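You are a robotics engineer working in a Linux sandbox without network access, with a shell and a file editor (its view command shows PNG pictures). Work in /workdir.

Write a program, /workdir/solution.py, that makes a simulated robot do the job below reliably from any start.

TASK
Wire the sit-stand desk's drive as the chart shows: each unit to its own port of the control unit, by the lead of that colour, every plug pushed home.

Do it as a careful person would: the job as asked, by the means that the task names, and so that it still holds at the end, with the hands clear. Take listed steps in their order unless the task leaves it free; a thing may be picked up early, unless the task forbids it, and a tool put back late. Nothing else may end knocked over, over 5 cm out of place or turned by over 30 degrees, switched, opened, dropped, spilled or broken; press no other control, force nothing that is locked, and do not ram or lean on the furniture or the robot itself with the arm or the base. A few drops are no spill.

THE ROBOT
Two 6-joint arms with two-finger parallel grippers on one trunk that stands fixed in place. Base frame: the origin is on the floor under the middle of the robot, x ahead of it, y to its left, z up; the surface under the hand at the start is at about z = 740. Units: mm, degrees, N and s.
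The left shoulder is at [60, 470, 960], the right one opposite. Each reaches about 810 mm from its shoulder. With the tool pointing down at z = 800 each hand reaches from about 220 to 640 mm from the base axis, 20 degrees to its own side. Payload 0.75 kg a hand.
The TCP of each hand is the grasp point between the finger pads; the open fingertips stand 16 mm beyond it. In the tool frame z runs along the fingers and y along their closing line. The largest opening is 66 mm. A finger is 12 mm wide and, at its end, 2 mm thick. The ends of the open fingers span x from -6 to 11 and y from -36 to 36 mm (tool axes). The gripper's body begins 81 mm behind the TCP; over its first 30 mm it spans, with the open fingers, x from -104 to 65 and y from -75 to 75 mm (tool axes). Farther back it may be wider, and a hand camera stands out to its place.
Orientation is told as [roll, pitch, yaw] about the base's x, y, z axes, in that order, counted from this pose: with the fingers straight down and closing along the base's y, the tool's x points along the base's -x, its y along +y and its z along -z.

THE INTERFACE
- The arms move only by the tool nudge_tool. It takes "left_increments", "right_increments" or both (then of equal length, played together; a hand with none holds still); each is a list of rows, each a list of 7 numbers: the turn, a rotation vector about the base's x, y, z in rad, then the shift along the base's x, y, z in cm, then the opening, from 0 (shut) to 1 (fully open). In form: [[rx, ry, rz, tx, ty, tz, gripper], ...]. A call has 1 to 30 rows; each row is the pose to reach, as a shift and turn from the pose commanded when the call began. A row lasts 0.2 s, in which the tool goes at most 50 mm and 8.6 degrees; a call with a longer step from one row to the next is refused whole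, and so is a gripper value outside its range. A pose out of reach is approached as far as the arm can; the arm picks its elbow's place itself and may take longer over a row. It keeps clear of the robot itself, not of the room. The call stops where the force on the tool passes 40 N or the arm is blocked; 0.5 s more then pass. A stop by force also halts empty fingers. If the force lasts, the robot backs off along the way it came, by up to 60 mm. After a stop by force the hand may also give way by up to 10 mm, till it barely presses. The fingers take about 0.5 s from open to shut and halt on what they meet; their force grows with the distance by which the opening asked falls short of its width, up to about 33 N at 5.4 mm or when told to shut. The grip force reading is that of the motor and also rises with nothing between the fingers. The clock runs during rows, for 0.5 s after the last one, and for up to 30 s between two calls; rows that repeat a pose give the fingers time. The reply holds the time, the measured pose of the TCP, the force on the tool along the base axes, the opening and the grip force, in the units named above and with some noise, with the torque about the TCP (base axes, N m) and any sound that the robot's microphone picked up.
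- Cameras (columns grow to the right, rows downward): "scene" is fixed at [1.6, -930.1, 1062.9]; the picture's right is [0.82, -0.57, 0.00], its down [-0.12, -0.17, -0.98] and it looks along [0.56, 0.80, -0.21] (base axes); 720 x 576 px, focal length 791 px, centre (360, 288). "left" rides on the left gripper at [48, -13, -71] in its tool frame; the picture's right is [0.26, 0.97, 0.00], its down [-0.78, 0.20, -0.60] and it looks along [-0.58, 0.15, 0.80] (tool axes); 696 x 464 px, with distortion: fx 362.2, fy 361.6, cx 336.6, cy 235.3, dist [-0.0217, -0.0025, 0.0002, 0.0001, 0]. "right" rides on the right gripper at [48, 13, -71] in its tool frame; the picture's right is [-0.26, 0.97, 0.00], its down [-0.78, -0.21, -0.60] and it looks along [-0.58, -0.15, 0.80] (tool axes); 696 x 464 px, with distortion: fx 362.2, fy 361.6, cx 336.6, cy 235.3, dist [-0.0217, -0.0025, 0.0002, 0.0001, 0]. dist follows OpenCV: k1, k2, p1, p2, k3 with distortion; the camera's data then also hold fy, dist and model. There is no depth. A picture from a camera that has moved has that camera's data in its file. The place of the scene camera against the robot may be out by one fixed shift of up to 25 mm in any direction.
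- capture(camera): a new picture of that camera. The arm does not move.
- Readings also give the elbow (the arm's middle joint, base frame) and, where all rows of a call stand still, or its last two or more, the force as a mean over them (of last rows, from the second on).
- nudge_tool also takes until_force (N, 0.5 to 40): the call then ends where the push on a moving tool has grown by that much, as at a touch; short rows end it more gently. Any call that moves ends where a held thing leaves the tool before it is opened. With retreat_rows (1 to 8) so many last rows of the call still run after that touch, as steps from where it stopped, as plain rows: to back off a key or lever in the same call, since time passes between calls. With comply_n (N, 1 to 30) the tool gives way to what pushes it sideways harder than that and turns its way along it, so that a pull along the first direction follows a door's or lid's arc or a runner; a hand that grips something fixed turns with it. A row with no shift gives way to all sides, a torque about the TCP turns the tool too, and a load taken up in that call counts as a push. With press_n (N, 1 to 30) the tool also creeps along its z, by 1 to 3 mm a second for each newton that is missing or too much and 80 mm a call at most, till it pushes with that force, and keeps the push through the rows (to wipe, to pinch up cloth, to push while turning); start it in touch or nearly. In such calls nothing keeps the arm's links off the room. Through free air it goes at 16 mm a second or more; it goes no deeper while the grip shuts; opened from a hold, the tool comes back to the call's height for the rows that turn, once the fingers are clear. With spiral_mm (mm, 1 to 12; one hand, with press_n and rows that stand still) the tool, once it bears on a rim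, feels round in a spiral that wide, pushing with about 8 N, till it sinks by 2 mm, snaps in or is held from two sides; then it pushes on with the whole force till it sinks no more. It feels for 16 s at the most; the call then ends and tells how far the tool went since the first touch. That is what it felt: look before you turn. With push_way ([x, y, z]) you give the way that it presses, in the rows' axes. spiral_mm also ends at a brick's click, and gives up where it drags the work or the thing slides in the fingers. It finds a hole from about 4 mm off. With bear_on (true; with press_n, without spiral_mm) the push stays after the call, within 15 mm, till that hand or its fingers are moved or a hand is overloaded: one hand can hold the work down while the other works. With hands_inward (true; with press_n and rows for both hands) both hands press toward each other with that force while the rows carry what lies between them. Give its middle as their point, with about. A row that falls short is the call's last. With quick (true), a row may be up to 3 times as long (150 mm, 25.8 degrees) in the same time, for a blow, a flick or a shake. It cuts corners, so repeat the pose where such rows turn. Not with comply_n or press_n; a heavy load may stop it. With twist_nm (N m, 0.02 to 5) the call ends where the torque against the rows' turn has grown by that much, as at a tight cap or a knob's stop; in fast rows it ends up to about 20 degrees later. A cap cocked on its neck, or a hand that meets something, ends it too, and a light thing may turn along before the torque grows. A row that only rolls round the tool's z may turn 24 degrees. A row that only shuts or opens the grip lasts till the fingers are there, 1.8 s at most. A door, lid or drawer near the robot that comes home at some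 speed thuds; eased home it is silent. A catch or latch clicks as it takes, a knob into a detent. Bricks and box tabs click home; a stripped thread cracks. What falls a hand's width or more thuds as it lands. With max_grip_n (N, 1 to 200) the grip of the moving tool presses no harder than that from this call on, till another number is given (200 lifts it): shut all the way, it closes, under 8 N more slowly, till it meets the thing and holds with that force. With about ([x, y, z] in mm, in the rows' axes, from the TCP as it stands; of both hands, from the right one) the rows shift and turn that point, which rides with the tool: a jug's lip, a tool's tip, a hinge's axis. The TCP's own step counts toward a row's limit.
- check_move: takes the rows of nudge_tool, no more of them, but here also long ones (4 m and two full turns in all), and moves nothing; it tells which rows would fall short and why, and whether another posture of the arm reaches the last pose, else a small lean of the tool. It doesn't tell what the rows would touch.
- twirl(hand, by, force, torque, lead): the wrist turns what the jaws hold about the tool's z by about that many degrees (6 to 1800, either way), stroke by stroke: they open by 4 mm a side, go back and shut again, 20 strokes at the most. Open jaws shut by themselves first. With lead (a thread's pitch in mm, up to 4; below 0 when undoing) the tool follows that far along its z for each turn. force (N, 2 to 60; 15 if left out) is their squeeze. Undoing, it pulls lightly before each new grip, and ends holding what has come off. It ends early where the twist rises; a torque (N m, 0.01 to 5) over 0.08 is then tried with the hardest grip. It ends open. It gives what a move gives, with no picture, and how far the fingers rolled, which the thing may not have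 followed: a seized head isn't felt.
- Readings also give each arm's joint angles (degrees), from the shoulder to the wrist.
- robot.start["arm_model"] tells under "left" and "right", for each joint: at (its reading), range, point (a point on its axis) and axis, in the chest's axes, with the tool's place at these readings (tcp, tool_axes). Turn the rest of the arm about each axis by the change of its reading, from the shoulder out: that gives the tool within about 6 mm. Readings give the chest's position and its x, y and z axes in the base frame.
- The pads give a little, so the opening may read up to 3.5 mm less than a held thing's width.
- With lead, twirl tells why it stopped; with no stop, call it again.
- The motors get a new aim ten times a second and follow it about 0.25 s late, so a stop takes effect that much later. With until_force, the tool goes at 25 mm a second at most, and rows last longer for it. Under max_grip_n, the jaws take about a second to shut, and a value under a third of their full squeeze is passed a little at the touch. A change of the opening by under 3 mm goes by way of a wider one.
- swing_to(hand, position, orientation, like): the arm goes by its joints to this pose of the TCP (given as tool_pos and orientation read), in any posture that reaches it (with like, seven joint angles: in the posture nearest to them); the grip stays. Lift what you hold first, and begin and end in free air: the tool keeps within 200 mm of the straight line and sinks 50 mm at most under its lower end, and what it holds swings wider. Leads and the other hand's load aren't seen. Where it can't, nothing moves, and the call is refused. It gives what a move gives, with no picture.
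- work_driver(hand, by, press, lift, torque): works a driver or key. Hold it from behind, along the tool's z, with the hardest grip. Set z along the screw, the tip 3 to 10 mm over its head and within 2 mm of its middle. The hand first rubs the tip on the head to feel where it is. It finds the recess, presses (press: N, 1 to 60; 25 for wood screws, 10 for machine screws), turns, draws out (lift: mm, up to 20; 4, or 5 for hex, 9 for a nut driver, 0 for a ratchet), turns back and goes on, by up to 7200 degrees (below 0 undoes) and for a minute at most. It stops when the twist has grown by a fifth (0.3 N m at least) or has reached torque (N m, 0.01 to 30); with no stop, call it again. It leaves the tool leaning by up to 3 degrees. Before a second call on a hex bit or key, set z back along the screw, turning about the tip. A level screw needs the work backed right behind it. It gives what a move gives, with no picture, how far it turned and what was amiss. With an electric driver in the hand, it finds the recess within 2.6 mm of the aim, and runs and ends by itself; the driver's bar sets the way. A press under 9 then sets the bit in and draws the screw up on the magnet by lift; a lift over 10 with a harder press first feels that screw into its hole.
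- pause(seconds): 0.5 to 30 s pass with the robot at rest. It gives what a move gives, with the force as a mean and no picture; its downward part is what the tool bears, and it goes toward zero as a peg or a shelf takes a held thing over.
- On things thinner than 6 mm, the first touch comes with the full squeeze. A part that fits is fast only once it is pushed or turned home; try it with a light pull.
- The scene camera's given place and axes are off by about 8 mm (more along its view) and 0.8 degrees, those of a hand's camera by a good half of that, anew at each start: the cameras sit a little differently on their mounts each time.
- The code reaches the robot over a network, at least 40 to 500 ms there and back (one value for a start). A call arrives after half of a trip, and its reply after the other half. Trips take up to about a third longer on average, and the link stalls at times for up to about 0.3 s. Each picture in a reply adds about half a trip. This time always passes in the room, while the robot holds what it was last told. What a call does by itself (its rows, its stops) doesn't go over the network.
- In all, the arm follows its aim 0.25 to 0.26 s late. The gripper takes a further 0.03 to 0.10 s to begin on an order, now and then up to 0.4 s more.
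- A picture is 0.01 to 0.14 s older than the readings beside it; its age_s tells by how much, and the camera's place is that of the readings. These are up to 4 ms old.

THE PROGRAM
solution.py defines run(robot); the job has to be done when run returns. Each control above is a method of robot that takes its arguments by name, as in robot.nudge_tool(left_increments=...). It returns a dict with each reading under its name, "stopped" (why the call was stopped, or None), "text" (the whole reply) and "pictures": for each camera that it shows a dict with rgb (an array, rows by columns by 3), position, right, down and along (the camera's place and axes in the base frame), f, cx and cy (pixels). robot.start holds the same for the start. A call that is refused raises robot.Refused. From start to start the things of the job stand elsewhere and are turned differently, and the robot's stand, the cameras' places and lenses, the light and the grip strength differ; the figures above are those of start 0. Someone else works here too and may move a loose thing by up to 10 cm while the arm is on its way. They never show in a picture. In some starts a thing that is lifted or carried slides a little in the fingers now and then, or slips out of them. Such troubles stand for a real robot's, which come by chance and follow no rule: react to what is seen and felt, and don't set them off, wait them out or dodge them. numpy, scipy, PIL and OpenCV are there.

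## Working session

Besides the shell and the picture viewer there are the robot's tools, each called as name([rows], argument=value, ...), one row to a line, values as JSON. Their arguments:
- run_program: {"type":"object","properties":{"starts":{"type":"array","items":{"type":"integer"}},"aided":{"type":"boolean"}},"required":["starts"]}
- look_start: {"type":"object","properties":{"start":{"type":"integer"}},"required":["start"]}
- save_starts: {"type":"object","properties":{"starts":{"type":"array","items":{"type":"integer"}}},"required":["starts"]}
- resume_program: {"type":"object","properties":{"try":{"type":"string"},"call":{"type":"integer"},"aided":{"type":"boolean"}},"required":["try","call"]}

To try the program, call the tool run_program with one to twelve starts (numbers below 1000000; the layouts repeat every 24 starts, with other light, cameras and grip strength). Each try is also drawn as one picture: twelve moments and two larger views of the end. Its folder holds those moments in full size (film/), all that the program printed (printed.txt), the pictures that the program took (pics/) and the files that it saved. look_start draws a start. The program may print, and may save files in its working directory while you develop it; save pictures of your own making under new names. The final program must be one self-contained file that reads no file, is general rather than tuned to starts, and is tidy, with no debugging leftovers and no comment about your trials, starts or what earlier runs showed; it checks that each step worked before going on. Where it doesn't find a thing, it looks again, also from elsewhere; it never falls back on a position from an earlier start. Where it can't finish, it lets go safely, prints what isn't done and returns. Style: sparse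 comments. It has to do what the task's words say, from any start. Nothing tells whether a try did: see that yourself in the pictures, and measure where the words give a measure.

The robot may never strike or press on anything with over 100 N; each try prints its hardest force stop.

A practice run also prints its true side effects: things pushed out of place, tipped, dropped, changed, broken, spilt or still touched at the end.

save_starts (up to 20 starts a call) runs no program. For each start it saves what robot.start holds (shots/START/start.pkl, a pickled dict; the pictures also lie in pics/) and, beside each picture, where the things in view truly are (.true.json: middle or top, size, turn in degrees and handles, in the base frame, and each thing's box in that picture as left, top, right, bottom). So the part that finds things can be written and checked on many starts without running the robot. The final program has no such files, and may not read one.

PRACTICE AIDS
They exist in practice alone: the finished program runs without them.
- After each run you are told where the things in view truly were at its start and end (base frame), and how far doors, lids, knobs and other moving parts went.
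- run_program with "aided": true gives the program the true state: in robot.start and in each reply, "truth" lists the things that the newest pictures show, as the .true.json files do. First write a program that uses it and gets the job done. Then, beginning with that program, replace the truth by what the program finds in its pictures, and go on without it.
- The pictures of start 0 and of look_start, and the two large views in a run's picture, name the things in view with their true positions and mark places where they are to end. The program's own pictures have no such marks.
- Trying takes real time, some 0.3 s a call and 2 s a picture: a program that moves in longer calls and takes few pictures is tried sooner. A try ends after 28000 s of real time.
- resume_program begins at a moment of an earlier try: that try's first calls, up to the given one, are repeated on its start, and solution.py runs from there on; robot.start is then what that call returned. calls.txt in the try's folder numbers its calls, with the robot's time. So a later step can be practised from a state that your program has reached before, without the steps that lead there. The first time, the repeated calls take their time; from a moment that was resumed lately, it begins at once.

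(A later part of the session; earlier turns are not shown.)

```bash
cd /workdir && cat src/p5_job.py
```

```text
LEANS = (9, 12, 15, 20, 25, 30, 35, 40, 45)
BODY_X, BOOT_X = -16, -35
MOST_FAILURES = 9
# Sockets by their distance from the middle, in the usual order. The short leads hang in the air
# once they are plugged in, so they come last; till then their plugs may wait at the places given.
ORDER = (100, 60, 20, 280, 390, 190)
SHORT = {20: 150, 190: 215}


def grip_on(colour, lean, x=BODY_X, height=1.8):
    """The tool in the frame of a plug that it holds: fingers leaning forward, their ends that high."""
    axes = euler(pitch=-lean) @ DOWN
    lowest = min((axes @ (point - FINGERTIP))[2] for point in FINGER[1:4])
    return pose(np.array([x, 0, height - PLUGS[colour][0][2] / 2 - lowest]) - axes @ FINGERTIP, axes)


def behind(lean):
    """The tool in the frame of a plug that it pushes from behind, the fingers astride the lead."""
    axes = euler(pitch=-lean) @ DOWN
    return pose(np.array([-30, 0, -1]) - axes @ FINGER[3], axes)


def drawn_back(tool, distance):
    return tool @ pose((0, 0, -distance))


class End:
    """One end of a lead: where it is to go and where it was last seen."""

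    def __init__(self, name, y, colour, owner):
        self.name, self.colour, self.inner, self.y = name, colour, name != owner, y
        self.socket, self.width, self.tip = pose((0, y, SOCKET_Z)), PLUGS[colour][0][1], PLUGS[colour][1][0]
        self.at, self.known, self.seated, self.snapped, self.home = None, False, False, False, False
        self.failures = self.misses = self.shifts = self.unseen = 0

    def covers(self, plug):
        """How much this end, once it is home, is in the way of gripping that plug, from 0 to 1."""
        x, y = middle(plug)[:2]
        width = np.interp(x, (-75, -50), (22, 35))
        return ramp(x, -200, -160) * (1 - ramp(abs(y - self.y), width, width + 12))

    @property
    def hanging(self):
        return self.seated and (angles(self.at)[1] < -9 or self.at[0, 3] < -7)

    @property
    def level(self):
        """Its pose without the roll, which the fingers take out, and flat on the table unless it plainly isn't."""
        _, pitch, yaw = angles(self.at)
        x, y, z = middle(self.at)
        rest = TABLE_Z + PLUGS[self.colour][0][2] / 2
        axes = euler(0, pitch * ramp(abs(pitch), 3, 7), yaw)
        return pose((x, y, rest + (z - rest) * ramp(z - rest, 1.2, 3.5)), axes) @ pose(-MIDDLE)


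def pair_up(ends, found, afresh=False):
    """Tells which plug is which end: by where each was last seen, or else by their order along the table."""
    def cost(end, at):
        if afresh or end.at is None:
            return ((at[1, 3] - end.y) / 30) ** 2
        return min(between(at, end.at), 25) + 0.1 * between(at, end.at)

    costs = np.array([[cost(end, at) for at in found] for end in ends]).reshape(len(ends), len(found))
    return [(ends[i], found[j]) for i, j in zip(*linear_sum_assignment(costs))]


class Job:
    def __init__(self, robot):
        self.robot, self.belief = robot, Belief(robot.start)
        self.arms = {side: Arm(robot, self.belief, side) for side in SIDES}
        self.ends = [End(*socket) for socket in sockets()]
        self.parked, self.surveys, self.sightings, self.stirred = set(), 0, [], False
        for side, arm in self.arms.items():
            arm.study(Picture(robot.start["pictures"][side]))

    def loose(self, colour=None):
        return [end for end in self.ends if not end.seated and colour in (None, end.colour)]

    def look(self, arm, held=None):
        return arm.look([(end.colour, end.at) for end in self.ends if end.seated], held)

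    def travel(self, arm, *goals):
        """Moves the empty hand, above the leads."""
        rise = [shifted(arm.tool, z=95 - arm.tool[2, 3])] if arm.tool[2, 3] < 80 else []
        arm.move(*rise, *goals, opening=66, pace=45)

    def park(self, arm):
        if arm.side not in self.parked:
            self.travel(arm, shifted(arm.tool, -20, z=max(5, 140 - arm.tool[2, 3])),
                        inv(self.belief.base()) @ pose((340, 400 * arm.sign, 1000), DOWN))
            self.parked.add(arm.side)

    def use(self, arm):
        for other in self.arms.values():
            if other is not arm:
                self.park(other)
        self.parked.discard(arm.side)

    def ease(self, arm, goal):
        """How comfortably the arm takes that pose; below 0 it can't."""
        wrist = apply(self.belief.base() @ goal, (0, 0, -200)) - arm.chain.points[1]
        if np.linalg.norm(wrist) > 620:
            return -1
        bearing = -np.degrees(np.arctan2(wrist[1], wrist[0]))
        q = self.belief.joints(arm.side, goal, np.array([bearing, 30, 90, 0, 55, bearing]))
        if q is None or abs(q[3]) > 100:
            return -1
        return min((598 - arm.chain.stretch(q)) / 35, (q[4] - 4) / 16, (165 - abs(q[5])) / 20, 1)

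    def overview(self, y, ahead=0):
        x = max(-215, 270 - self.belief.base()[0, 3]) + ahead
        return pose((x, y, 235), euler(pitch=np.degrees((x + 215) / 300)) @ DOWN)

    def survey(self):
        """Looks along the whole table, from other places each time, and notes where the plugs lie."""
        places, ahead = ((85, 255, 425), (25, 190, 355, 510), (135, 300, 465))[self.surveys % 3], 25 * (self.surveys % 2)
        self.surveys, self.stirred = self.surveys + 1, False
        for arm in sorted(self.arms.values(), key=lambda arm: arm.side in self.parked):
            self.use(arm)
            for y in places:
                try:
                    self.travel(arm, self.overview(y * arm.sign, ahead))
                except Setback:
                    continue
                plan = Plan(self.look(arm))
                self.sightings += [(colour, found) for colour in PLUGS if self.loose(colour) for found in plan.plugs(colour)]
        for colour in PLUGS:
            ends, found = self.loose(colour), distinct(found for shade, found in self.sightings if shade == colour)
            for end in ends:
                end.known, end.unseen = False, end.unseen + 1
            if colour == "black" and len(found) < len(ends) and ends[0].at is None and self.surveys < 3:
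                continue
            for end, at in pair_up(ends, [at for _, at in found[:len(ends)]], afresh=colour != "black"):
                end.at, end.known, end.unseen = at, True, 0
                print("  ", end.name, end.colour, at[:3, 3], angles(at))

    def next_end(self):
        """The end to do now, so that plugs that are home cover the loose ones least."""
        todo = [end for end in self.ends if end.known and not end.home and end.failures < MOST_FAILURES]

        def harm(first, later):
            early = ORDER.index(abs(first.y)) > ORDER.index(abs(later.y))
            weighty = first.y * later.y > 0 and (abs(first.y) in SHORT or first.inner != later.inner)
            cover = 0 if later.seated else first.covers(later.at)
            return 0.3 * cover + early * (0.4 if weighty else 0.02) + 0.5 * (first.failures > later.failures + 1)

        harms = {(a, b): harm(a, b) for a in todo for b in todo if a is not b}

        @functools.cache
        def best(rest):
            options = [(sum(harms[a, b] for b in rest if b is not a) + best(tuple(b for b in rest if b is not a))[0], a)
                       for a in rest]
            return min(options, key=lambda option: option[0], default=(0, None))

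        return best(tuple(todo))[1]

    def clash(self, end, tool, gap):
        """How deep the hand would reach into the table, the board, the units or the plugs in them, mm."""
        boxes = [*BOARD.solids, ((-280, -700, -99), (0, 700, -4))]
        boxes += [((-65, other.y - 9, 30), (0, other.y + 9, 50)) for other in self.ends if other.seated and other is not end]
        points, boxes = apply(tool, hand_points(gap))[:, None], np.array(boxes)
        return max(0, np.minimum(points - boxes[:, 0], boxes[:, 1] - points).min(2).max() + 2)

    def choose(self, end):
        """The arm and the grip, and whether these bring the plug home or only to a better place."""
        options, height = [], (1.8, 5.0)[end.misses % 2]
        for x, gap in ((BODY_X, end.width + 12), (BOOT_X, 20)):
            for lean in LEANS:
                grip = grip_on(end.colour, lean, x, height if x == BODY_X else 1.8)
                cost = abs(lean - 15) / 30 + 0.6 * self.clash(end, end.level @ grip, gap) + 0.5 * (x == BOOT_X)
                for arm in self.arms.values():
                    ease = self.ease(arm, end.level @ grip)
                    seat = self.ease(arm, shifted(end.socket, 5) @ grip) if ease > 0 and x == BODY_X else -1
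                    if seat > 0:
                        stubborn = end.misses % 4 == 2 and not end.seated
                        options.append((min(ease, seat) - cost + (-3 if stubborn else 3), arm, grip, True))
                    elif ease > 0 and not end.seated:
                        options.append((ease - cost, arm, grip, False))
            if any(worth > 1 for worth, *_ in options):
                break
        if not options:
            raise Setback("it is out of reach")
        return max(options, key=lambda option: option[0])[1:]

    def locate(self, arm, end, grip):
        """Finds the plug afresh, from farther off if need be, and tells how far it was from where it was last seen."""
        near = shifted(drawn_back(end.level @ grip, 105), -15, z=15)
        far = self.overview(0.5 * (end.y + near[1, 3]))
        kin = [end] + [other for other in self.loose(end.colour) if other is not end and other.at is not None]
        end.known = False
        for views, limit in (((shifted(near, z=25), near), 25 if end.colour == "black" else 200), ((far,), 200)):
            self.travel(arm, *views)
            found = [at for _, at in Plan(self.look(arm)).plugs(end.colour)]
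            for other, at in pair_up(kin, found):
                if other is end and between(at, end.at) < limit:
                    moved, end.at, end.known = between(at, end.at), at, True
                    print("found", round(moved, 1), at[:3, 3], angles(at))
                    return moved
        raise Setback("it isn't where it was")

    def follow(self, arm, end):
        picture = self.look(arm)
        fit = fit_plug(picture, end.colour, inv(picture.camera) @ end.at, spread(2, 2, 0.8, 3, 1.5, 3), (9, 6, 4, 3, 2), picture.fingers)
        print("follow", round(fit.share, 2), log(inv(end.at) @ picture.camera @ fit.at))
        if fit.share > 0.4:
            end.at = picture.camera @ fit.at

    def grasp(self, arm, end, grip, by_boot):
        """Takes hold of the plug and gives its pose in the tool's frame."""
        def over(distance):
            return drawn_back(end.level @ grip, distance)

        arm.move(over(70), over(48), opening=20 if by_boot else end.width + 12)
        arm.move(over(34))
        arm.move(over(24))
        if end.seated:
            self.look(arm)
        else:
            self.follow(arm, end)
        end.misses += 1
        for distance in (15, 9, 4, 0):
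            arm.move(over(distance), pace=7)
        offset = log(inv(end.level) @ arm.tool @ inv(grip))
        arm.grip(0)
        print("gap", arm.gap, "offset", offset)
        if not (2 if by_boot else end.width - 3) < arm.gap < end.width + 0.7:
            if end.seated and arm.gap < 8 and end.misses > 1:
                end.seated, end.snapped, end.known, end.misses = False, False, False, 0
            raise Setback("the fingers missed it")
        end.misses = 0
        return inv(exp(offset * (1, 0, 1, 0, 1, 0)) @ grip)

    def lay(self, arm, end, grip):
        """Puts the held plug down in the open, near its socket."""
        others = [other for other in self.ends if other is not end]
        best_y = np.sign(end.y) * SHORT.get(abs(end.y), abs(end.y))

        def cost(spot):
            x, y = spot[:2, 3]
            crowd = sum(1 - ramp(np.hypot(0.4 * (x + 20 - other.at[0, 3]), y - other.at[1, 3]), 25, 55)
                        for other in others if other.known and not other.seated)
            cover = sum(other.covers(spot) for other in others if other.seated or other.colour != end.colour)
            way = (abs(y - best_y) + abs(x + 110)) / 150 + between(spot, end.at) / 400
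            return crowd + cover + way + 9 * (abs(y) > 530 or self.ease(arm, spot @ grip) < 0.2)

        spot = min((lying(end.colour, x, best_y + y, 0) for x in (-70, -100, -135, -170) for y in range(-150, 151, 15)), key=cost)
        print("lay", spot[:3, 3])
        arm.move(self.lifted(arm), shifted(spot @ grip, z=50), shifted(spot @ grip, z=12), pace=20, free=False)
        arm.move(shifted(spot @ grip, z=3), pace=5, free=False)
        end.at = spot

    def lifted(self, arm):
        x, _, z = arm.tool[:3, 3]
        return shifted(arm.tool, min(0, -90 - x), z=max(0, 65 - z))

    def check(self, arm, end, held, doubt):
        """Where the plug sits in the fingers now: as it was gripped, unless it has plainly slid."""
        if arm.gap < end.width - 5:
            end.known = False
            raise Setback("it slipped out")
        picture = self.look(arm, (end.colour, held))
        tool = inv(self.belief.mount(arm.side))
        near = picture.silhouette(tool, finger_hulls(arm.gap)[2 * (arm.sign < 0):][:2], 1)
        firm = fit_plug(picture, end.colour, tool @ held, spread(0.7, 0.4, 0.7, 0.5, 1, 0.6), covered=near)
        loose = [fit_plug(picture, end.colour, tool @ held, spread(2.5 * k, 0.4, 1.7 * k, 0.5, 4 * k, 0.7), covered=near, thorough=True)
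                 for k in (1, 2, 3)]
        slid = max(loose, key=lambda fit: fit.share - 0.03 * loose.index(fit))
        print("check", *[x for fit in (firm, slid) for x in (round(fit.share, 2), log(inv(tool @ held) @ fit.at))])
        if slid.share > max(firm.share + (0.04 if doubt else 0.13), 0.45):
            print("SLID")
            firm, held = slid, inv(tool) @ slid.at
        if firm.share < 0.4:
            return held, held
        # The plug lies midway between the fingers, so its place across them tells how near the camera it is.
        seen = inv(tool) @ firm.at
        sight = unit(self.belief.mount(arm.side)[:3, 3] - middle(seen))
        nearer = np.clip(0.7 * (0.35 * arm.sign - middle(seen)[1]) / sight[1], -2, 4.5)
        print("nearer", round(nearer, 1))
        return held, shifted(seen, *nearer * sight)

    def press(self, arm, end, held, most):
        """Pushes along the socket, harder where it sticks, till the plug snaps. Tells whether it pushed its hardest."""
        force, arm.snapped = 0.0, False
        off = log(inv(end.socket) @ arm.tool @ held)
        for _ in range(20):
            before = off[0]
            going = arm.push(held, force, shifted(end.socket, min(before + (1.5 if force else 2.2), 3)) @ inv(held))
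            off = log(inv(end.socket) @ arm.tool @ held)
            print("push", force, off, arm.force)
            force += 3.5 * (off[0] - before < 0.9)
            if arm.snapped or not going or force > (most if off[0] > 3 - end.tip else 8):
                break
            if off[0] > 4 or np.abs(off[1:3]).max() > 4.5:
                break
        arm.push(held, 0)
        end.snapped |= arm.snapped
        return off[0], force > (most if going else 12)

    def insert(self, arm, end, gripped):
        """Brings the held plug's tip well into its socket."""
        held = gripped

        def at(x):
            return shifted(end.socket, x - end.tip) @ inv(held)

        arm.move(self.lifted(arm), shifted(at(-60), z=20), shifted(at(-50), z=5), at(-42), pace=20)
        for attempt, aside in enumerate((0, 0, 1.3 * (-1) ** end.failures)):
            for steps in ((-36, -30), (-25, -20, -16, -12)):
                for x in steps:
                    arm.move(at(x), pace=7)
                gripped, held = self.check(arm, end, gripped, doubt=attempt == 1)
            held = held @ pose((0, 0, -aside))
            for x in (-8, -5, -2):
                arm.move(at(x), pace=7)
                print(x, log(inv(end.socket) @ arm.tool @ held), arm.force)
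            depth, _ = self.press(arm, end, held, 11)
            if arm.snapped or depth > -0.7 - (end.tip + attempt) / 2:
                end.at, end.seated = shifted(end.socket, 0 if arm.snapped else -4.5), True
                return
            print("NOT IN")
            for force in (3, 8):
                arm.push(held, -force, shifted(end.socket, (arm.tool @ held)[0, 3] - 3) @ inv(held))
            arm.move(shifted(arm.tool, -15), at(-44), pace=5, free=False)
        raise Setback("it won't go in")

    def shove(self, arm, end):
        """Pushes a plug that stands in its socket home from behind, where it can't slide in the fingers."""
        lean = max(LEANS, key=lambda lean: self.ease(arm, end.socket @ behind(lean)) - abs(lean - 24) / 25)

        def at(x):
            return shifted(end.socket, end.at[0, 3] + x, z=max(-3, middle(end.at)[2] - SOCKET_Z)) @ behind(lean)

        arm.grip(end.width + 10)
        for _ in range(3):
            arm.move(at(-8), at(-14), opening=end.width + 10, pace=7, free=False)
            arm.move(at(-18), pace=7)
            arm.move(at(-13), pace=7)
            self.verify(self.look(arm), end)
            if end.misses or end.hanging:
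                raise Setback("it isn't properly in the socket")
            for x in (-8, -4):
                arm.move(at(x), pace=7)
            arm.grip(9.5)
            arm.move(at(-2), pace=7, free=False)
            print("behind", log(inv(end.socket) @ arm.tool @ inv(behind(lean))), arm.force, arm.gap)
            depth, hardest = self.press(arm, end, inv(behind(lean)), 15 if end.snapped else 25)
            end.snapped |= hardest and depth > 0
            if arm.snapped or hardest:
                return
            print("NO SNAP")

    def release(self, arm, end):
        arm.grip(min(end.width, arm.gap + 6) + 10)
        arm.move(shifted(drawn_back(arm.tool, 20), z=10), pace=10, free=False)
        arm.move(shifted(drawn_back(arm.tool, 20), z=12), opening=66)

    def look_down(self, y, arms):
        """A picture from above the sockets about that y."""
        views = [(self.ease(arm, view) - abs(lean - 12) / 30, arm, view) for arm in arms for lean in LEANS
                 for view in [pose((-10 - 1.4 * lean, y, 112), euler(pitch=-lean) @ DOWN)]]
        _, arm, view = max(views, key=lambda option: option[0])
        self.use(arm)
        self.travel(arm, view)
        return self.look(arm)

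    def verify(self, picture, end):
        """Judges from a picture, and by the snap, how the plug stands in its socket."""
        fits = [fit_seated(picture, end.colour, end.socket, *how) for how in ((0,), (2,), (4.5,), (6, 15))]
        trust = 0.02 * max(end.failures - 1, 0) + (0.035 if end.snapped else -0.05)
        ratings = np.array([fit.score + 0.3 * fit.share for fit in fits]) + (trust, 0, 0, -0.06)
        best = fits[np.argmax(ratings)]
        print("seat", end.name, end.snapped, ratings, round(best.share, 2), best.count, log(inv(end.socket) @ picture.camera @ best.at))
        if best.share > 0.45 and best.count > 40:
            end.home = best is fits[0]
            end.at = end.socket if end.home else picture.camera @ best.at
        elif best.count > 40 and ratings.max() < 0.6:
            end.home, end.misses = False, 1
        else:
            end.home = end.snapped and (end.failures > 1 or best.count <= 40)

    def approach(self, end):
        """Brings the best arm above the plug."""
        arm, moved = None, np.inf
        for _ in range(5):
            chosen, grip, whole = self.choose(end)
            if chosen is arm and moved < 12:
                print("====", end.name, end.colour, arm.side, round(-angles(grip[:3, :3] @ DOWN)[1]), whole, end.seated, grip[:3, 3])
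                return arm, grip, whole
            arm = chosen
            self.use(arm)
            if end.seated:
                self.travel(arm, drawn_back(end.level @ grip, 90))
            moved = 0 if end.seated else self.locate(arm, end, grip)
        raise Setback("it doesn't lie still")

    def carry(self, arm, end, grip, held, whole):
        try:
            arm.move(shifted(arm.tool, 0.3 * min(0, -70 - end.at[0, 3]), z=10), pace=6)
            if whole:
                self.insert(arm, end, held)
        finally:
            if arm.gap < 1.5 or "left the tool" in str(arm.reply["stopped"]):
                end.known = False
            elif not end.seated:
                self.lay(arm, end, grip)

    def handle(self, end, aside=False):
        """Takes a plug home, or only aside."""
        arm, grip, whole = self.approach(end)
        try:
            held = self.grasp(arm, end, grip, apply(grip, FINGERTIP)[0] < -28)
            if end.hanging:
                arm.move(shifted(arm.tool, -6), shifted(arm.tool, -20), pace=4, free=False)
                end.seated = end.snapped = False
            if end.seated:
                arm.move(shifted(end.socket, end.at[0, 3]) @ inv(held), pace=3, free=False)
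                self.press(arm, end, held, 15)
            else:
                self.stirred |= end.inner
                self.carry(arm, end, grip, held, whole and not aside)
            if end.seated and not arm.snapped:
                self.shove(arm, end)
        finally:
            self.release(arm, end)
        if end.seated:
            self.verify(self.look_down(end.y, [arm]), end)

    def connect(self, end):
        self.sightings = []
        for other in self.loose():
            if other is not end and other.known and other.shifts < 2 and not end.seated and end.covers(other.at) > 0.5:
                other.shifts += 1
                print("ASIDE", other.name)
                self.handle(other, aside=True)
                return
        end.failures += 1
        self.handle(end)
        end.failures -= end.home

    def inspect(self):
        """A last look at every plug that is thought to be home."""
        for y in (390, 235, 60, -60, -235, -390):
            picture = self.look_down(y, self.arms.values())
            for end in self.ends:
                if end.home and abs(end.y - y) < 50:
                    self.verify(picture, end)

    def work(self):
        inspections = 0
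        while True:
            end = self.next_end()
            wanted = [end for end in self.ends if not end.home and end.failures < MOST_FAILURES]
            if end and all(other.known or other.unseen > 2 for other in wanted) and (end.inner or not self.stirred):
                try:
                    self.connect(end)
                except Setback as trouble:
                    print(f"{end.name}: {trouble}")
            elif wanted:
                self.survey()
                for end in wanted:
                    end.failures += 2 * (end.unseen > 2)
            elif inspections < 3:
                before = [end.home for end in self.ends]
                self.inspect()
                inspections += 3 if before == [end.home for end in self.ends] else 1
            else:
                return


def run(robot):
    job = Job(robot)
    try:
        job.work()
    except (Setback, robot.Refused) as trouble:
        print(f"Had to stop: {trouble}")
    for arm in sorted(job.arms.values(), key=lambda arm: arm.tool[2, 3]):
        try:
            job.park(arm)
        except (Setback, robot.Refused):
            arm.grip(66)
    left = [end.name for end in job.ends if not end.home]
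    print(f"Not plugged in: {', '.join(left)}." if left else "All twelve plugs are home.")
```

```bash
cd /workdir && cat src/p1_geometry.py
```

```text
"""Wires the sit-stand desk's drive: six leads, twelve plugs.

Places are kept in the frame of the board that carries the units: its origin is on the table
under the middle of the control unit's front, x runs into the units, y to the left, z up.
Poses are 4 x 4 matrices in mm; a twist is a shift in mm and a rotation vector in degrees.
"""
import functools

import cv2
import numpy as np
from scipy.optimize import linear_sum_assignment
from scipy.spatial.transform import Rotation

DOWN = np.diag([-1.0, 1.0, -1.0])
SOCKET_Z, TABLE_Z = 42.0, -1.2

# name: middle y, half width, top z, depth, shade
UNITS = {
    "control unit": (0, 124.8, 59.7, 109.4, "dark"),
    "left column": (390, 47.5, 82.1, 99.7, "pale"),
    "power supply": (280, 32.0, 57.5, 124.7, "dark"),
    "bump sensor": (190, 25.0, 58.2, 59.2, "yellow"),
    "charge pad": (-190, 31.1, 58.0, 79.7, "pale"),
    "keypad": (-280, 28.9, 57.4, 129.1, "dark"),
    "right column": (-390, 47.5, 82.1, 99.7, "pale"),
}

# unit, colour of its lead, port of the control unit, y of that port
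CHART = [
    ("left column", "black", "M1", 60),
    ("power supply", "red", "DC", 100),
    ("bump sensor", "yellow", "SENSE", 20),
    ("charge pad", "white", "USB", -20),
    ("keypad", "blue", "KEYS", -100),
    ("right column", "black", "M2", -60),
]

# colour: body (length, width, height), tip (length, width, height), half size of the socket's rim
PLUGS = {
    "black": ((28, 20, 16), (11, 13.8, 9.6), (7.92, 5.63)),
    "red": ((28, 17, 13), (9, 5.5, 5.5), (3.43, 3.43)),
    "yellow": ((28, 17, 13), (11.5, 11.3, 7.6), (6.9, 4.95)),
    "blue": ((28, 17, 13), (11.5, 11.3, 7.6), (6.9, 4.95)),
    "white": ((28, 17, 13), (11, 11.5, 4.5), (7.01, 3.22)),
}
BOOT = (11.0, 4.4, 2.8)
MIDDLE = np.array([-14.0, 0.0, 0.0])


def pose(place=(0, 0, 0), axes=np.eye(3)):
    axes = np.asarray(axes, float)
    out = np.zeros(np.broadcast_shapes(axes.shape[:-2], np.shape(place)[:-1]) + (4, 4))
    out[..., :3, :3], out[..., :3, 3], out[..., 3, 3] = axes, place, 1
    return out


def euler(roll=0.0, pitch=0.0, yaw=0.0):
    return Rotation.from_euler("xyz", [roll, pitch, yaw], degrees=True).as_matrix()


def angles(at):
    return Rotation.from_matrix(at[:3, :3]).as_euler("xyz", degrees=True)


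def inv(at):
    back = np.swapaxes(at[..., :3, :3], -1, -2)
    return pose(-(back @ at[..., :3, 3:])[..., 0], back)


def exp(twist):
    twist = np.asarray(twist, float)
    turn = Rotation.from_rotvec(np.radians(twist[..., 3:]).reshape(-1, 3)).as_matrix()
    return pose(twist[..., :3], turn.reshape(twist.shape[:-1] + (3, 3)))


def log(at):
    turn = Rotation.from_matrix(at[..., :3, :3].reshape(-1, 3, 3)).as_rotvec(degrees=True)
    return np.concatenate([at[..., :3, 3], turn.reshape(at.shape[:-2] + (3,))], -1)


def adjoint(at):
    axes, (x, y, z) = at[:3, :3], np.radians(at[:3, 3])
    lever = np.array([[0, -z, y], [z, 0, -x], [-y, x, 0]])
    return np.block([[axes, lever @ axes], [np.zeros((3, 3)), axes]])


def apply(at, points):
    return np.asarray(points, float) @ np.swapaxes(at[..., :3, :3], -1, -2) + (
        at[..., None, :3, 3] if at.ndim > 2 else at[:3, 3])


def shifted(at, x=0.0, y=0.0, z=0.0):
    return pose((x, y, z)) @ at


def blend(a, b, share):
    turn = Rotation.from_matrix(b[:3, :3] @ a[:3, :3].T).as_rotvec()
    return pose(a[:3, 3] + share * (b[:3, 3] - a[:3, 3]), Rotation.from_rotvec(share * turn).as_matrix() @ a[:3, :3])


def apart(a, b):
    twist = log(inv(a) @ b)
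    return np.linalg.norm(twist[:3]), np.linalg.norm(twist[3:])


def middle(plug):
    return apply(plug, MIDDLE)


def unit(v):
    return v / (np.linalg.norm(v, axis=-1, keepdims=True) + 1e-9)


def spread(*sigmas):
    return np.diag(np.square(np.array(sigmas, float)))


def corners(low, high):
    return np.array([(x, y, z) for x in (low[0], high[0]) for y in (low[1], high[1]) for z in (low[2], high[2])], float)


STEP, RIM, OUTLINE = 0, 1, 2


class Shape:
    """Sample points on the edges of rounded boxes, rods and drawn lines."""

    def __init__(self):
        self.rows, self.solids = np.zeros((0, 16)), np.zeros((0, 2, 3))

    def add(self, points, along, u=(0, 0, 0), v=(0, 0, 0), radius=0.0, side=0, kind=STEP, weight=1.0):
        rows = np.zeros((len(points), 16))
        rows[:, :3], rows[:, 3:6], rows[:, 6:9], rows[:, 9:12] = points, along, u, v
        rows[:, 12], rows[:, 13:] = radius, (side, kind, weight)
        self.rows = np.vstack([self.rows, rows])

    def solid(self, low, high, inset):
        self.solids = np.concatenate([self.solids, [[np.add(low, inset), np.subtract(high, inset)]]])

    def line(self, a, b, count, **how):
        a, b = np.array(a, float), np.array(b, float)
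        self.add(a + (np.arange(count)[:, None] + 0.5) / count * (b - a), unit(b - a), **how)

    def box(self, low, high, radius, counts, **how):
        inner, axes = np.array([np.add(low, radius), np.subtract(high, radius)], float), np.eye(3)
        for k, i, j in ((0, 1, 2), (1, 0, 2), (2, 0, 1)):
            for si, sj in ((0, 0), (0, 1), (1, 0), (1, 1)):
                ends = inner.copy()
                ends[:, i], ends[:, j] = inner[si, i], inner[sj, j]
                self.line(*ends, counts[k], u=axes[i] * (2 * si - 1), v=axes[j] * (2 * sj - 1), radius=radius, **how)
        self.solid(low, high, 0.5 * radius + 0.05)

    def rod(self, x0, x1, r0, r1, count, **how):
        radius = r0 + (np.arange(count) + 0.5) / count * (r1 - r0)
        for side in (-1, 1):
            self.line((x0, 0, 0), (x1, 0, 0), count, radius=radius, side=side, **how)

    def edges(self, eye):
        """What shows from the eye: points, directions, outward normals, kinds, weights, row numbers."""
        base, along, u, v = (self.rows[:, k:k + 3] for k in (0, 3, 6, 9))
        radius, side, kind, weight = self.rows[:, 12:].T
        sight = eye - base
        a, b = (sight * u).sum(1), (sight * v).sum(1)
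        rounded = np.abs(v).sum(1) > 0
        crease = rounded & (a > 0) & (b > 0)
        out = unit(np.where(crease[:, None], u + v, np.abs(b)[:, None] * u + np.abs(a)[:, None] * v))
        out = np.where(side[:, None] != 0, side[:, None] * unit(np.cross(along, sight)), out)
        points = base + radius[:, None] * out
        ray = eye - points
        ray[np.abs(ray) < 1e-9] = 1e-9
        hits = (self.solids[None] - points[:, None, None]) / ray[:, None, None]
        enter, leave = hits.min(2).max(2), hits.max(2).min(2)
        hidden = ((enter < leave) & (leave > 0) & (enter < 1)).any(1) | (rounded & (a < 0) & (b < 0))
        keep = np.nonzero(~hidden)[0]
        kind, weight = np.where(crease, STEP, kind), np.where(crease, 0.15, 1) * weight
        return points[keep], along[keep], out[keep], kind[keep], weight[keep], keep


def sockets():
    """Every socket: its name, its y, the colour of its lead and the unit that has it."""
    for name, colour, port, y in CHART:
        yield port, y, colour, "control unit"
        yield name, UNITS[name][0], colour, name


def board_shape():
    shape = Shape()
    shape.solid((-2, -460, -5), (120, 460, 12), 0.6)
    shape.line((-2.0, -457, 0.8), (-2.0, 457, 0.8), 180)
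    shape.line((-2.1, -457, 10.6), (-2.1, 457, 10.6), 180, weight=0.2)
    for y in (-459.5, 459.5):
        shape.line((2, y, 11.8), (110, y, 11.8), 20, weight=0.5)
    for y, half, top, depth, _ in UNITS.values():
        counts = [int(size / 4) - 1 for size in (depth, 2 * half, top - 12)]
        shape.box((0, y - half, 12), (depth, y + half, top), 3.3, counts)
    for _, y, colour, owner in sockets():
        dark = UNITS[owner][4] == "dark"
        w, h = np.array(PLUGS[colour][2]) - (0 if dark else 0.43)
        how = dict(kind=RIM if dark else STEP, weight=2.0)
        if colour == "red":
            c, s = np.cos(np.arange(16) * np.pi / 8), np.sin(np.arange(16) * np.pi / 8)
            shape.add(np.c_[0 * c, y + w * c, SOCKET_Z + w * s], np.c_[0 * c, -s, c], **how)
            continue
        for k in (-1, 1):
            shape.line((0, y - w + 1, SOCKET_Z + k * h), (0, y + w - 1, SOCKET_Z + k * h), 6, **how)
            shape.line((0, y + k * w, SOCKET_Z - h + 1), (0, y + k * w, SOCKET_Z + h - 1), 4, **how)
    return shape


def board_patches():
    """Points on the faces of the board and units, with the faces' normals and shades."""
    found = []

    def face(origin, a, b, normal, shade):
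        i, j = np.meshgrid(*[(np.arange(n) + 0.5) / n for n in (max(1, round(np.linalg.norm(e) / 9)) for e in (a, b))])
        found.extend((origin + s * np.array(a) + t * np.array(b), normal, shade) for s, t in zip(i.ravel(), j.ravel()))

    face((-2, -460, 0), (0, 920, 0), (0, 0, 12), (-1, 0, 0), "wood")
    sides = sorted([-460, 460] + [y + k * half for y, half, *_ in UNITS.values() for k in (-1, 1)])
    for low, high in zip(sides[::2], sides[1::2]):
        face((0, low, 12), (0, high - low, 0), (36, 0, 0), (0, 0, 1), "wood")
    face((-22, -480, 0), (0, 960, 0), (18, 0, 0), (0, 0, 1), "pale")
    for y, half, top, depth, shade in UNITS.values():
        face((0, y - half, 12), (0, 2 * half, 0), (0, 0, top - 12), (-1, 0, 0), shade)
        face((0, y - half, top), (0, 2 * half, 0), (54, 0, 0), (0, 0, 1), shade)
    return [np.array(column) for column in zip(*found)]


def plug_shape(colour, seated=False):
    """The plug's frame: origin in the middle of the body's front, x along the tip, z up."""
    (length, width, height), (tip, tip_w, tip_h), _ = PLUGS[colour]
    shape = Shape()
    shape.box((-length, -width / 2, -height / 2), (0, width / 2, height / 2), 1.8, (12, 10, 6), kind=OUTLINE)
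    shape.rod(-length - BOOT[0], -length, BOOT[2], BOOT[1], 6, kind=OUTLINE, weight=0.6)
    shape.solid((-length - 25, -3.6, -3.6), (-length, 3.6, 3.6), 0)
    shape.rows = shape.rows[~((shape.rows[:, 13] == 0) & (shape.rows[:, 0] < -length))]
    if seated:
        return shape
    if colour == "red":
        shape.rod(0, tip - 2, tip_w / 2, tip_w / 2, 4, weight=0.4)
    else:
        shape.box((-1, -tip_w / 2, -tip_h / 2), (tip, tip_w / 2, tip_h / 2), 0.4, (5, 6, 3), weight=0.5)
    return shape


def plug_hull(colour):
    (length, width, height), (tip, tip_w, tip_h), _ = PLUGS[colour]
    return [corners((-length, -width / 2, -height / 2), (0, width / 2, height / 2)),
            corners((0, -tip_w / 2, -tip_h / 2), (tip, tip_w / 2, tip_h / 2)),
            corners((-length - 25, -4, -4), (-length, 4, 4))]


# Outline of a finger in tool axes, y counted from its pad: back edge, end, front edge.
FINGER = np.array([(17.2, 15.6, -20), (9.8, 1.4, 14.8), (11.6, 0.1, 13.5), (0.6, 0.0, 13.0), (-12.2, 3.4, -25)])
FINGERTIP = np.array([6.0, 0.0, 14.0])


def finger_shape(gap):
    shape = Shape()
    for side in (-1, 1):
        p = (FINGER + (0, gap / 2, 0)) * (1, side, 1)
        for a, b, count, weight in ((p[0], p[1], 30, 1), (p[2], p[3], 16, 3), (p[3], p[4], 40, 0.7)):
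            shape.line(a + 0.05 * (b - a), b - 0.05 * (b - a), count, side=side, kind=OUTLINE, weight=weight)
    return shape


def finger_hulls(gap):
    blade = np.vstack([FINGER, [(20, 21, -33), (-24, 6.5, -60), (-10, 30, -60), (18, 5, -33)]])
    knuckle = corners((-10, 7, -62), (14, 30, -34)).tolist() + corners((14, 7, -62), (27, 30, -41)).tolist()
    return [(np.array(part) + (0, gap / 2, 0)) * (1, side, 1) for side in (-1, 1) for part in (blade, knuckle)]


def hand_points(gap):
    """Points all over the fingers and the face of the gripper's body."""
    shares = np.linspace(0, 1, 9)[:, None, None, None]
    hulls = finger_hulls(gap) + [corners((-104, -75, -81), (65, 75, -81))[::2]]
    return np.vstack([(hull + shares * (hull[:, None] - hull)).reshape(-1, 3) for hull in hulls])


BOARD, PATCHES = board_shape(), board_patches()
PLUG_SHAPES, SEATED_SHAPES = ({colour: plug_shape(colour, seated) for colour in PLUGS} for seated in (False, True))
```

```bash
cd /workdir && cat src/p2_vision.py
```

```text
# How each colour stands out from the table, as weights on the square roots of red, green and blue.
TINTS = {
    "black": (-0.6, -0.6, -0.6),
    "white": (1.6, 1.6, 1.6),
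    "red": (2.6, -2.6, 0.0),
    "yellow": (1.0, 1.0, -2.0),
    "blue": (-2.6, 0.0, 2.6),
}
RANDOM = np.random.default_rng(0)


def ramp(x, low, high):
    return np.clip((x - low) / (high - low), 0, 1)


def hues(tone):
    """How well each pixel matches each lead's colour, from 0 to 1."""
    grey = tone.mean(-1) + 1e-3
    a, b = (tone[..., 0] - tone[..., 1]) / grey, (tone[..., 1] - tone[..., 2]) / grey
    plain = 1 - ramp(np.hypot(a, b), 0.1, 0.2)
    return {
        "red": ramp(a - b, 0.12, 0.32),
        "yellow": ramp(b - 1.5 * a, 0.1, 0.25),
        "blue": ramp(-b, 0.08, 0.2),
        "black": plain * (1 - ramp(grey, 0.66, 0.8)),
        "white": plain * ramp(grey, 1.01, 1.07),
    }


class Picture:
    def __init__(self, shot):
        self.rgb = np.asarray(shot["rgb"])
        self.size = np.array(self.rgb.shape[1::-1])
        self.focal = np.array([shot["f"], shot.get("fy", shot["f"])])
        self.centre = np.array([shot["cx"], shot["cy"]])
        self.dist = np.array(shot.get("dist", np.zeros(5)), float)
        axes = Rotation.from_matrix(np.array([shot["right"], shot["down"], shot["along"]], float).T).as_matrix()
        self.read = pose(shot["position"], axes)
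        self.covered = np.zeros(self.rgb.shape[:2], np.uint8)
        self.camera = None
        self.balance(np.percentile(self.rgb[:120].reshape(-1, 3), 70, axis=0))

    def balance(self, table):
        self.tone = cv2.GaussianBlur(np.sqrt(self.rgb / table).astype(np.float32), (0, 0), 0.7)

    def project(self, points):
        xy = points[..., :2] / np.maximum(points[..., 2:], 5)
        x, y = xy[..., 0], xy[..., 1]
        k1, k2, p1, p2, k3 = self.dist
        r = np.minimum(x * x + y * y, 2.5)
        scale = 1 + r * (k1 + r * (k2 + r * k3))
        bent = np.stack([x * scale + 2 * p1 * x * y + p2 * (r + 2 * x * x),
                         y * scale + p1 * (r + 2 * y * y) + 2 * p2 * x * y], -1)
        return bent * self.focal + self.centre

    def sample(self, image, uv):
        flat = uv.reshape(-1, uv.shape[-2], 2).astype(np.float32)
        got = cv2.remap(image, flat, None, cv2.INTER_LINEAR, borderMode=cv2.BORDER_REPLICATE)
        return got.reshape(uv.shape[:-1] + image.shape[2:])

    def shows(self, uv, covered=None):
        inside = ((uv > 2) & (uv < self.size - 3)).all(-1)
        u, v = np.moveaxis(np.clip(uv, 0, self.size - 1).astype(int), -1, 0)
        return inside & ((self.covered if covered is None else covered)[v, u] == 0)

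    def silhouette(self, at, hulls, margin):
        mask = np.zeros_like(self.covered)
        for hull in hulls:
            points = apply(at, hull)
            if (points[:, 2] > 10).any():
                outline = cv2.convexHull(np.clip(self.project(points), -4000, 4000).astype(np.int32))
                cv2.fillConvexPoly(mask, outline, 1)
        kernel = cv2.getStructuringElement(cv2.MORPH_ELLIPSE, (2 * abs(margin) + 1,) * 2)
        return (cv2.dilate if margin > 0 else cv2.erode)(mask, kernel)

    def tint(self, colour):
        return self.tone @ np.array(TINTS[colour], np.float32)

    def shades(self):
        red, green, blue = np.moveaxis(self.tone, -1, 0)
        light = green + 0.02
        warm = (red - blue) / light
        plain = 1 - ramp(np.abs(warm), 0.1, 0.2)
        return {
            "wood": ramp(warm, 0.12, 0.22) * (1 - ramp(warm, 0.5, 0.62)) * ramp(light, 0.35, 0.5),
            "yellow": ramp(warm, 0.5, 0.62) * ramp(light, 0.45, 0.6) * (1 - ramp(red / light, 1.3, 1.45)),
            "dark": 1 - ramp(light, 0.58, 0.72),
            "pale": plain * ramp(light, 0.58, 0.72),
        }


class Fit:
    """A shape's pose in the camera's frame, fitted to the edges in one picture."""

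    def __init__(self, picture, shape, prior, cov, colour=None, covered=None, farthest=520):
        self.picture, self.shape, self.prior, self.cov = picture, shape, prior, cov
        self.colour, self.covered, self.farthest = colour, covered, farthest
        self.at, self.info, self.pull = prior, np.zeros((6, 6)), np.zeros(6)
        self.share, self.count, self.score = 0.0, 0, 0.0

    def visible(self):
        points, along, out, kind, weight, rows = self.shape.edges(inv(self.at)[:3, 3])
        seen = apply(self.at, points)
        uv = self.picture.project(seen)
        ok = self.picture.shows(uv, self.covered) & (seen[:, 2] > 25) & (np.linalg.norm(seen, axis=1) < self.farthest)
        run = unit(self.picture.project(apply(self.at, points + 0.2 * along)) - uv)
        normal = run[:, ::-1] * (-1, 1)
        outward = ((self.picture.project(apply(self.at, points + 0.2 * out)) - uv) * normal).sum(1)
        normal *= np.where(outward < 0, -1, 1)[:, None]
        return [x[ok] for x in (points, uv, run, normal, kind, weight, rows)]

    def search(self, score, levels, count=500, cov=None):
        """Narrowing random search; score(poses, level) rates many poses at once."""
        root = np.linalg.cholesky(self.cov if cov is None else cov)
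        start, best = self.at, np.zeros((1, 6))
        for n, level in enumerate(levels):
            if n == 0:
                trials = RANDOM.normal(size=(3 * count, 6))
            else:
                scatter = np.linalg.cholesky(np.cov(best.T) * 0.3 + np.eye(6) * (0.3 * 0.6 ** n) ** 2)
                trials = best[RANDOM.integers(len(best), size=count)] + RANDOM.normal(size=(count, 6)) @ scatter.T
            trials = np.vstack([best, trials])
            rating = score(start @ exp(trials @ root.T), level) - 0.003 * (trials ** 2).sum(1)
            order = np.argsort(-rating)[:20]
            best, self.score = trials[order], rating[order[0]]
        self.at = start @ exp(root @ best[0])
        return self

    def search_outline(self, levels, count=400, cov=None, cap=0.35):
        points, _, _, normal, kind, weight, _ = self.visible()
        points, normal, weight = (x[kind == OUTLINE] for x in (points, normal, weight))
        if len(points) < 10:
            return self
        tint = self.picture.tint(self.colour)
        blurred = {level: cv2.GaussianBlur(tint, (0, 0), 0.5 * level) for level in set(levels)}

        def score(poses, level):
            uv = self.picture.project(apply(poses, points))
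            inner, outer = (self.picture.sample(blurred[level], uv + k * level * normal) for k in (-1, 1))
            rise = np.tanh((inner - outer) / cap) * self.picture.shows(uv, self.covered)
            return rise @ weight / weight.sum()

        return self.search(score, levels, count, cov)

    def search_edges(self, levels, count=1000):
        """Like search_outline, but faint and inner edges count too."""
        points, _, _, normal, kind, weight, _ = self.visible()
        if len(points) < 10:
            return self
        blurred = {level: cv2.GaussianBlur(self.picture.tone, (0, 0), 0.5 * level) for level in set(levels)}
        tint, weight = unit(np.array(TINTS[self.colour], np.float32)), np.where(kind == OUTLINE, 1, 2) * weight

        def score(poses, level):
            uv = self.picture.project(apply(poses, points))
            inner, outer = (self.picture.sample(blurred[level], uv + k * level * normal) for k in (-0.7, 0.7))
            size = np.linalg.norm(inner - outer, axis=-1)
            rise = np.tanh(np.where(kind == OUTLINE, np.maximum((inner - outer) @ tint, 0.5 * size), size) / 0.1)
            return np.where(self.picture.shows(uv, self.covered), rise, 0.3) @ weight / weight.sum()

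        return self.search(score, levels, count)

    def search_steps(self, levels, count=300, cov=None):
        points, _, _, normal, kind, weight, _ = self.visible()
        chosen = RANDOM.permutation(np.nonzero((kind == STEP) & (weight > 0.4))[0])[:260]
        if len(chosen) < 10:
            return self
        points, normal = points[chosen], normal[chosen]
        blurred = {level: cv2.GaussianBlur(self.picture.tone, (0, 0), 0.5 * level) for level in set(levels)}

        def score(poses, level):
            uv = self.picture.project(apply(poses, points))
            inner, outer = (self.picture.sample(blurred[level], uv + k * level * normal) for k in (-0.7, 0.7))
            rise = np.tanh(np.linalg.norm(inner - outer, axis=-1) / 0.25)
            return 3 * np.where(self.picture.shows(uv, self.covered), rise, 0.3).mean(1)

        return self.search(score, levels, count, cov)

    def match(self, reach):
        points, uv, run, normal, kind, weight, rows = self.visible()
        if len(points) == 0:
            return points, uv, normal, weight, rows
        steps = np.arange(-reach - 2, reach + 2.1, 0.5)
        line = uv[:, None] + steps[:, None] * normal[:, None]
        tone = sum(self.picture.sample(self.picture.tone, line + k * run[:, None]) for k in (-1.3, 0, 1.3)) / 3
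        change = tone[:, 2:-6] - tone[:, 6:-2]
        strength = np.linalg.norm(change, axis=2)
        if self.colour:
            signed = change @ unit(np.array(TINTS[self.colour]))
            strength = np.where(kind[:, None] == OUTLINE, np.maximum(signed, 0.4 * strength), strength)
        before, after = tone[:, :-8], tone[:, 8:]
        ridge = 3 * (tone[:, 4:-4] - 0.5 * np.maximum(before, after) - 0.25 * (before + after)).mean(2)
        strength, steps = np.where(kind[:, None] == RIM, ridge, strength), steps[4:-4]
        left, mid, right = strength[:, :-2], strength[:, 1:-1], strength[:, 2:]
        peaks = np.where((mid >= left) & (mid > right), np.maximum(mid, 0), 0)
        k = np.argmax(np.sqrt(peaks) * np.exp(-0.5 * (steps[1:-1] / (0.9 * reach)) ** 2), axis=1)
        left, mid, right, peak = (x[np.arange(len(k)), k] for x in (left, mid, right, peaks))
        offset = steps[k + 1] + 0.25 * np.clip((left - right) / np.minimum(left - 2 * mid + right, -1e-6), -2, 2)
        return points, uv + offset[:, None] * normal, normal, weight * ramp(peak, 0.015, 0.07), rows

    def refine(self, reaches):
        stiff = np.linalg.inv(self.cov)
        nudges = exp(0.01 * np.eye(6))
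        for reach in reaches:
            points, target, normal, weight, self.rows = self.match(reach)
            self.count = len(points)
            if self.count < 8:
                self.share = 0.0
                break
            for _ in range(3):
                uv = self.picture.project(apply(self.at, points))
                slope = ((self.picture.project(apply(self.at @ nudges, points)) - uv) * normal).sum(2).T / 0.01
                self.miss = ((target - uv) * normal).sum(1)
                trust = weight / (1 + (self.miss / max(0.3 * reach, 0.7)) ** 2) * min(1, 3 / reach)
                trust *= min(1, 100 / (trust.sum() + 1e-6))
                self.info = slope.T @ (slope * trust[:, None])
                pull = slope.T @ (trust * self.miss)
                step = np.linalg.solve(self.info + stiff, pull + stiff @ log(inv(self.at) @ self.prior))
                self.at, self.pull = self.at @ exp(step), pull - self.info @ step
            self.good = (np.abs(self.miss) < 1.0) & (weight > 0)
            full = self.shape.rows[self.rows, 15]
            self.share = float((np.minimum(weight / 0.15, full) * self.good).sum() / full.sum())
        return self

    def strain(self):
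        """How far the fit has left its prior, in standard deviations."""
        away = log(inv(self.prior) @ self.at)
        return float(np.sqrt(away @ np.linalg.solve(self.cov, away)))

    def search_board(self, levels=(12, 9, 6, 4, 3, 2), count=900):
        points, _, shade = PATCHES
        picture, maps = self.picture, self.picture.shades()
        near = np.linalg.norm(apply(self.at, points), axis=1) < self.farthest + 100
        chosen = RANDOM.permutation(np.nonzero(near)[0])[:420]
        worth = {"wood": 1.0, "yellow": 2.0, "dark": 1.0, "pale": 0.5}

        def score(poses, level):
            total = 0
            for name, image in maps.items():
                part = points[chosen[shade[chosen] == name]]
                if len(part):
                    votes = np.where(picture.covered, 0, 2 * image - 1).astype(np.float32)
                    votes = np.pad(cv2.GaussianBlur(votes, (0, 0), 0.6 * level), 1)
                    total = total + worth[name] * picture.sample(votes, picture.project(apply(poses, part)) + 1).sum(1)
            return 3 * total / len(chosen)

        return self.search(score, levels, count) if len(chosen) > 20 else self


def fit_board(picture, prior, cov, lost=False):
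    """The board in the camera's frame, searched for the more widely the worse the fit is."""
    best = Fit(picture, BOARD, prior, cov).refine((8, 6, 4, 3, 2, 2))
    for attempt in range(8 if lost else 2):
        if best.share > (0.84 if lost else 0.72) and not (lost and attempt == 0):
            break
        fit = Fit(picture, BOARD, prior, cov, farthest=620 if lost else 520)
        if lost and attempt % 4 == 0:
            fit.search_board(count=600)
        elif attempt:
            fit.at = best.at
        points = fit.visible()[0]
        if len(points) < 30:
            continue
        centre = np.median(points, axis=0)
        about, sight = adjoint(pose(centre)), np.r_[12 * unit(centre - inv(fit.at)[:3, 3]), 0, 0, 0]
        near = about @ spread(4, 4, 4, 2, 4, 1.5) @ about.T + np.outer(sight, sight)
        fit.search_steps((6, 5, 4, 3, 2, 2), cov=near if lost else np.linalg.inv(np.linalg.inv(near) + np.linalg.inv(4 * cov)))
        best = max(best, fit.refine((3, 3, 2, 2)), key=lambda f: f.share * min(f.count, 400))
    return best


def lying(colour, x, y, yaw):
    return pose((x, y, TABLE_Z + PLUGS[colour][0][2] / 2), euler(yaw=yaw))


def fit_plug(picture, colour, prior, cov, levels=(6, 4, 3, 2), covered=None, thorough=False):
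    """A plug in the camera's frame. Its cov counts from the middle of its body."""
    about = adjoint(pose(MIDDLE))
    fit = Fit(picture, PLUG_SHAPES[colour], prior, about @ cov @ about.T, colour, covered)
    return (fit.search_edges((6, 5, 4, 3, 2)) if thorough else fit.search_outline(levels, count=250)).refine((3, 2, 2))


def fit_seated(picture, colour, socket, out, droop=0):
    """A plug that stands so far out of its socket, in the camera's frame."""
    prior, about = inv(picture.camera) @ socket @ pose(axes=euler(pitch=-droop)) @ pose((-out, 0, 0)), adjoint(pose((out, 0, 0)))
    cov = spread(1, 0.5, 1, 2, 7, 3) if droop else spread(0.3, 0.4, 0.3, 1.5, 1.2, 2.5)
    fit = Fit(picture, SEATED_SHAPES[colour], prior, about @ cov @ about.T, colour, picture.fingers)
    return fit.search_edges((6, 5, 4, 3, 2) if droop else (4, 3, 2, 2), 600 if droop else 250).refine((3, 2, 2))


def between(a, b):
    return np.linalg.norm(middle(a) - middle(b))


def distinct(sightings):
    kept = []
    for sure, at in sorted(sightings, key=lambda sighting: -sighting[0]):
        if all(between(at, other) > 15 for _, other in kept):
            kept.append((sure, at))
    return kept


class Plan:
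    """The table in front of the board as seen from above, one cell a millimetre."""

    ORIGIN, SHAPE = np.array([-300, -640]), (390, 1280)

    def __init__(self, picture):
        self.picture = picture
        cells = np.moveaxis(np.indices(self.SHAPE), 0, -1) + self.ORIGIN
        seen = apply(inv(picture.camera), np.dstack([cells, np.full(self.SHAPE, 8.0)]))
        uv = picture.project(seen)
        x, y = cells[..., 0], np.abs(cells[..., 1])
        self.seen = picture.shows(uv) & (seen[..., 2] > 30) & (np.linalg.norm(seen, axis=2) < 470) & ((x < -2) | (y > 461))
        bare = self.seen & (x > -260) & (x < -2) & (y < 520)
        if bare.sum() > 500:
            picture.balance(np.percentile(picture.sample(picture.rgb, uv)[bare], 60, axis=0))
        tone = picture.sample(picture.tone, uv)
        grey = np.where(self.seen, np.clip(150 * tone.mean(2), 0, 255), 150).astype(np.uint8)
        filled = cv2.morphologyEx(cv2.medianBlur(grey, 5), cv2.MORPH_CLOSE, np.ones((21, 21), np.uint8))
        tone /= np.clip(cv2.medianBlur(filled, 61) / 150, 0.72, 1.2)[..., None]
        self.hues = {colour: (match * self.seen).astype(np.float32) for colour, match in hues(tone).items()}

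    def guesses(self, colour):
        """Likely places of plugs: thick spots of that colour, with the best fitting heading."""
        match = self.hues[colour]
        thick = cv2.distanceTransform((cv2.medianBlur(match, 3) > 0.5).astype(np.uint8), cv2.DIST_L2, 5)
        votes = np.pad((2 * match - 1) * self.seen, 60).astype(np.float32)
        half = PLUGS[colour][0][1] / 2
        x, y = np.mgrid[-42:43, -42:43]
        for _ in range(10):
            i, j = np.unravel_index(np.argmax(thick), thick.shape)
            if thick[i, j] < 5:
                return
            cv2.circle(thick, (int(j), int(i)), 17, 0, -1)
            found = []
            for yaw in range(-180, 180, 12):
                c, s = np.cos(np.radians(yaw)), np.sin(np.radians(yaw))
                along, across = c * x + s * y, np.abs(c * y - s * x)
                body = (np.abs(along) < 14) & (across < half)
                tail = (along < -14) & (along > -38) & (across < 2.5)
                ring = (along > -36) & (along < 26) & (across < half + 8) & ~body & ~((along < 0) & (across < 6))
                model = body / body.sum() + 0.4 * tail / tail.sum() - ring / ring.sum()
                rating = cv2.matchTemplate(votes[i + 6:i + 115, j + 6:j + 115], model.astype(np.float32), cv2.TM_CCORR)
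                di, dj = np.unravel_index(np.argmax(rating), rating.shape)
                place = self.ORIGIN + (i + di - 12, j + dj - 12) - MIDDLE[0] * np.array([c, s])
                found.append((rating[di, dj] + 0.08 * c, *place, yaw))
            rating, *where = max(found)
            if rating > 1.0:
                yield rating, lying(colour, *where)

    def plugs(self, colour):
        """Plugs of that colour, each with how sure it is."""
        picture, found = self.picture, []
        for rating, guess in self.guesses(colour):
            fit = fit_plug(picture, colour, inv(picture.camera) @ guess, spread(3, 3, 1.2, 5, 3, 7))
            if fit.count > 40 and fit.share > 0.45 and rating > 1.2:
                found.append((fit.share * rating, picture.camera @ fit.at))
        return distinct(found)
```

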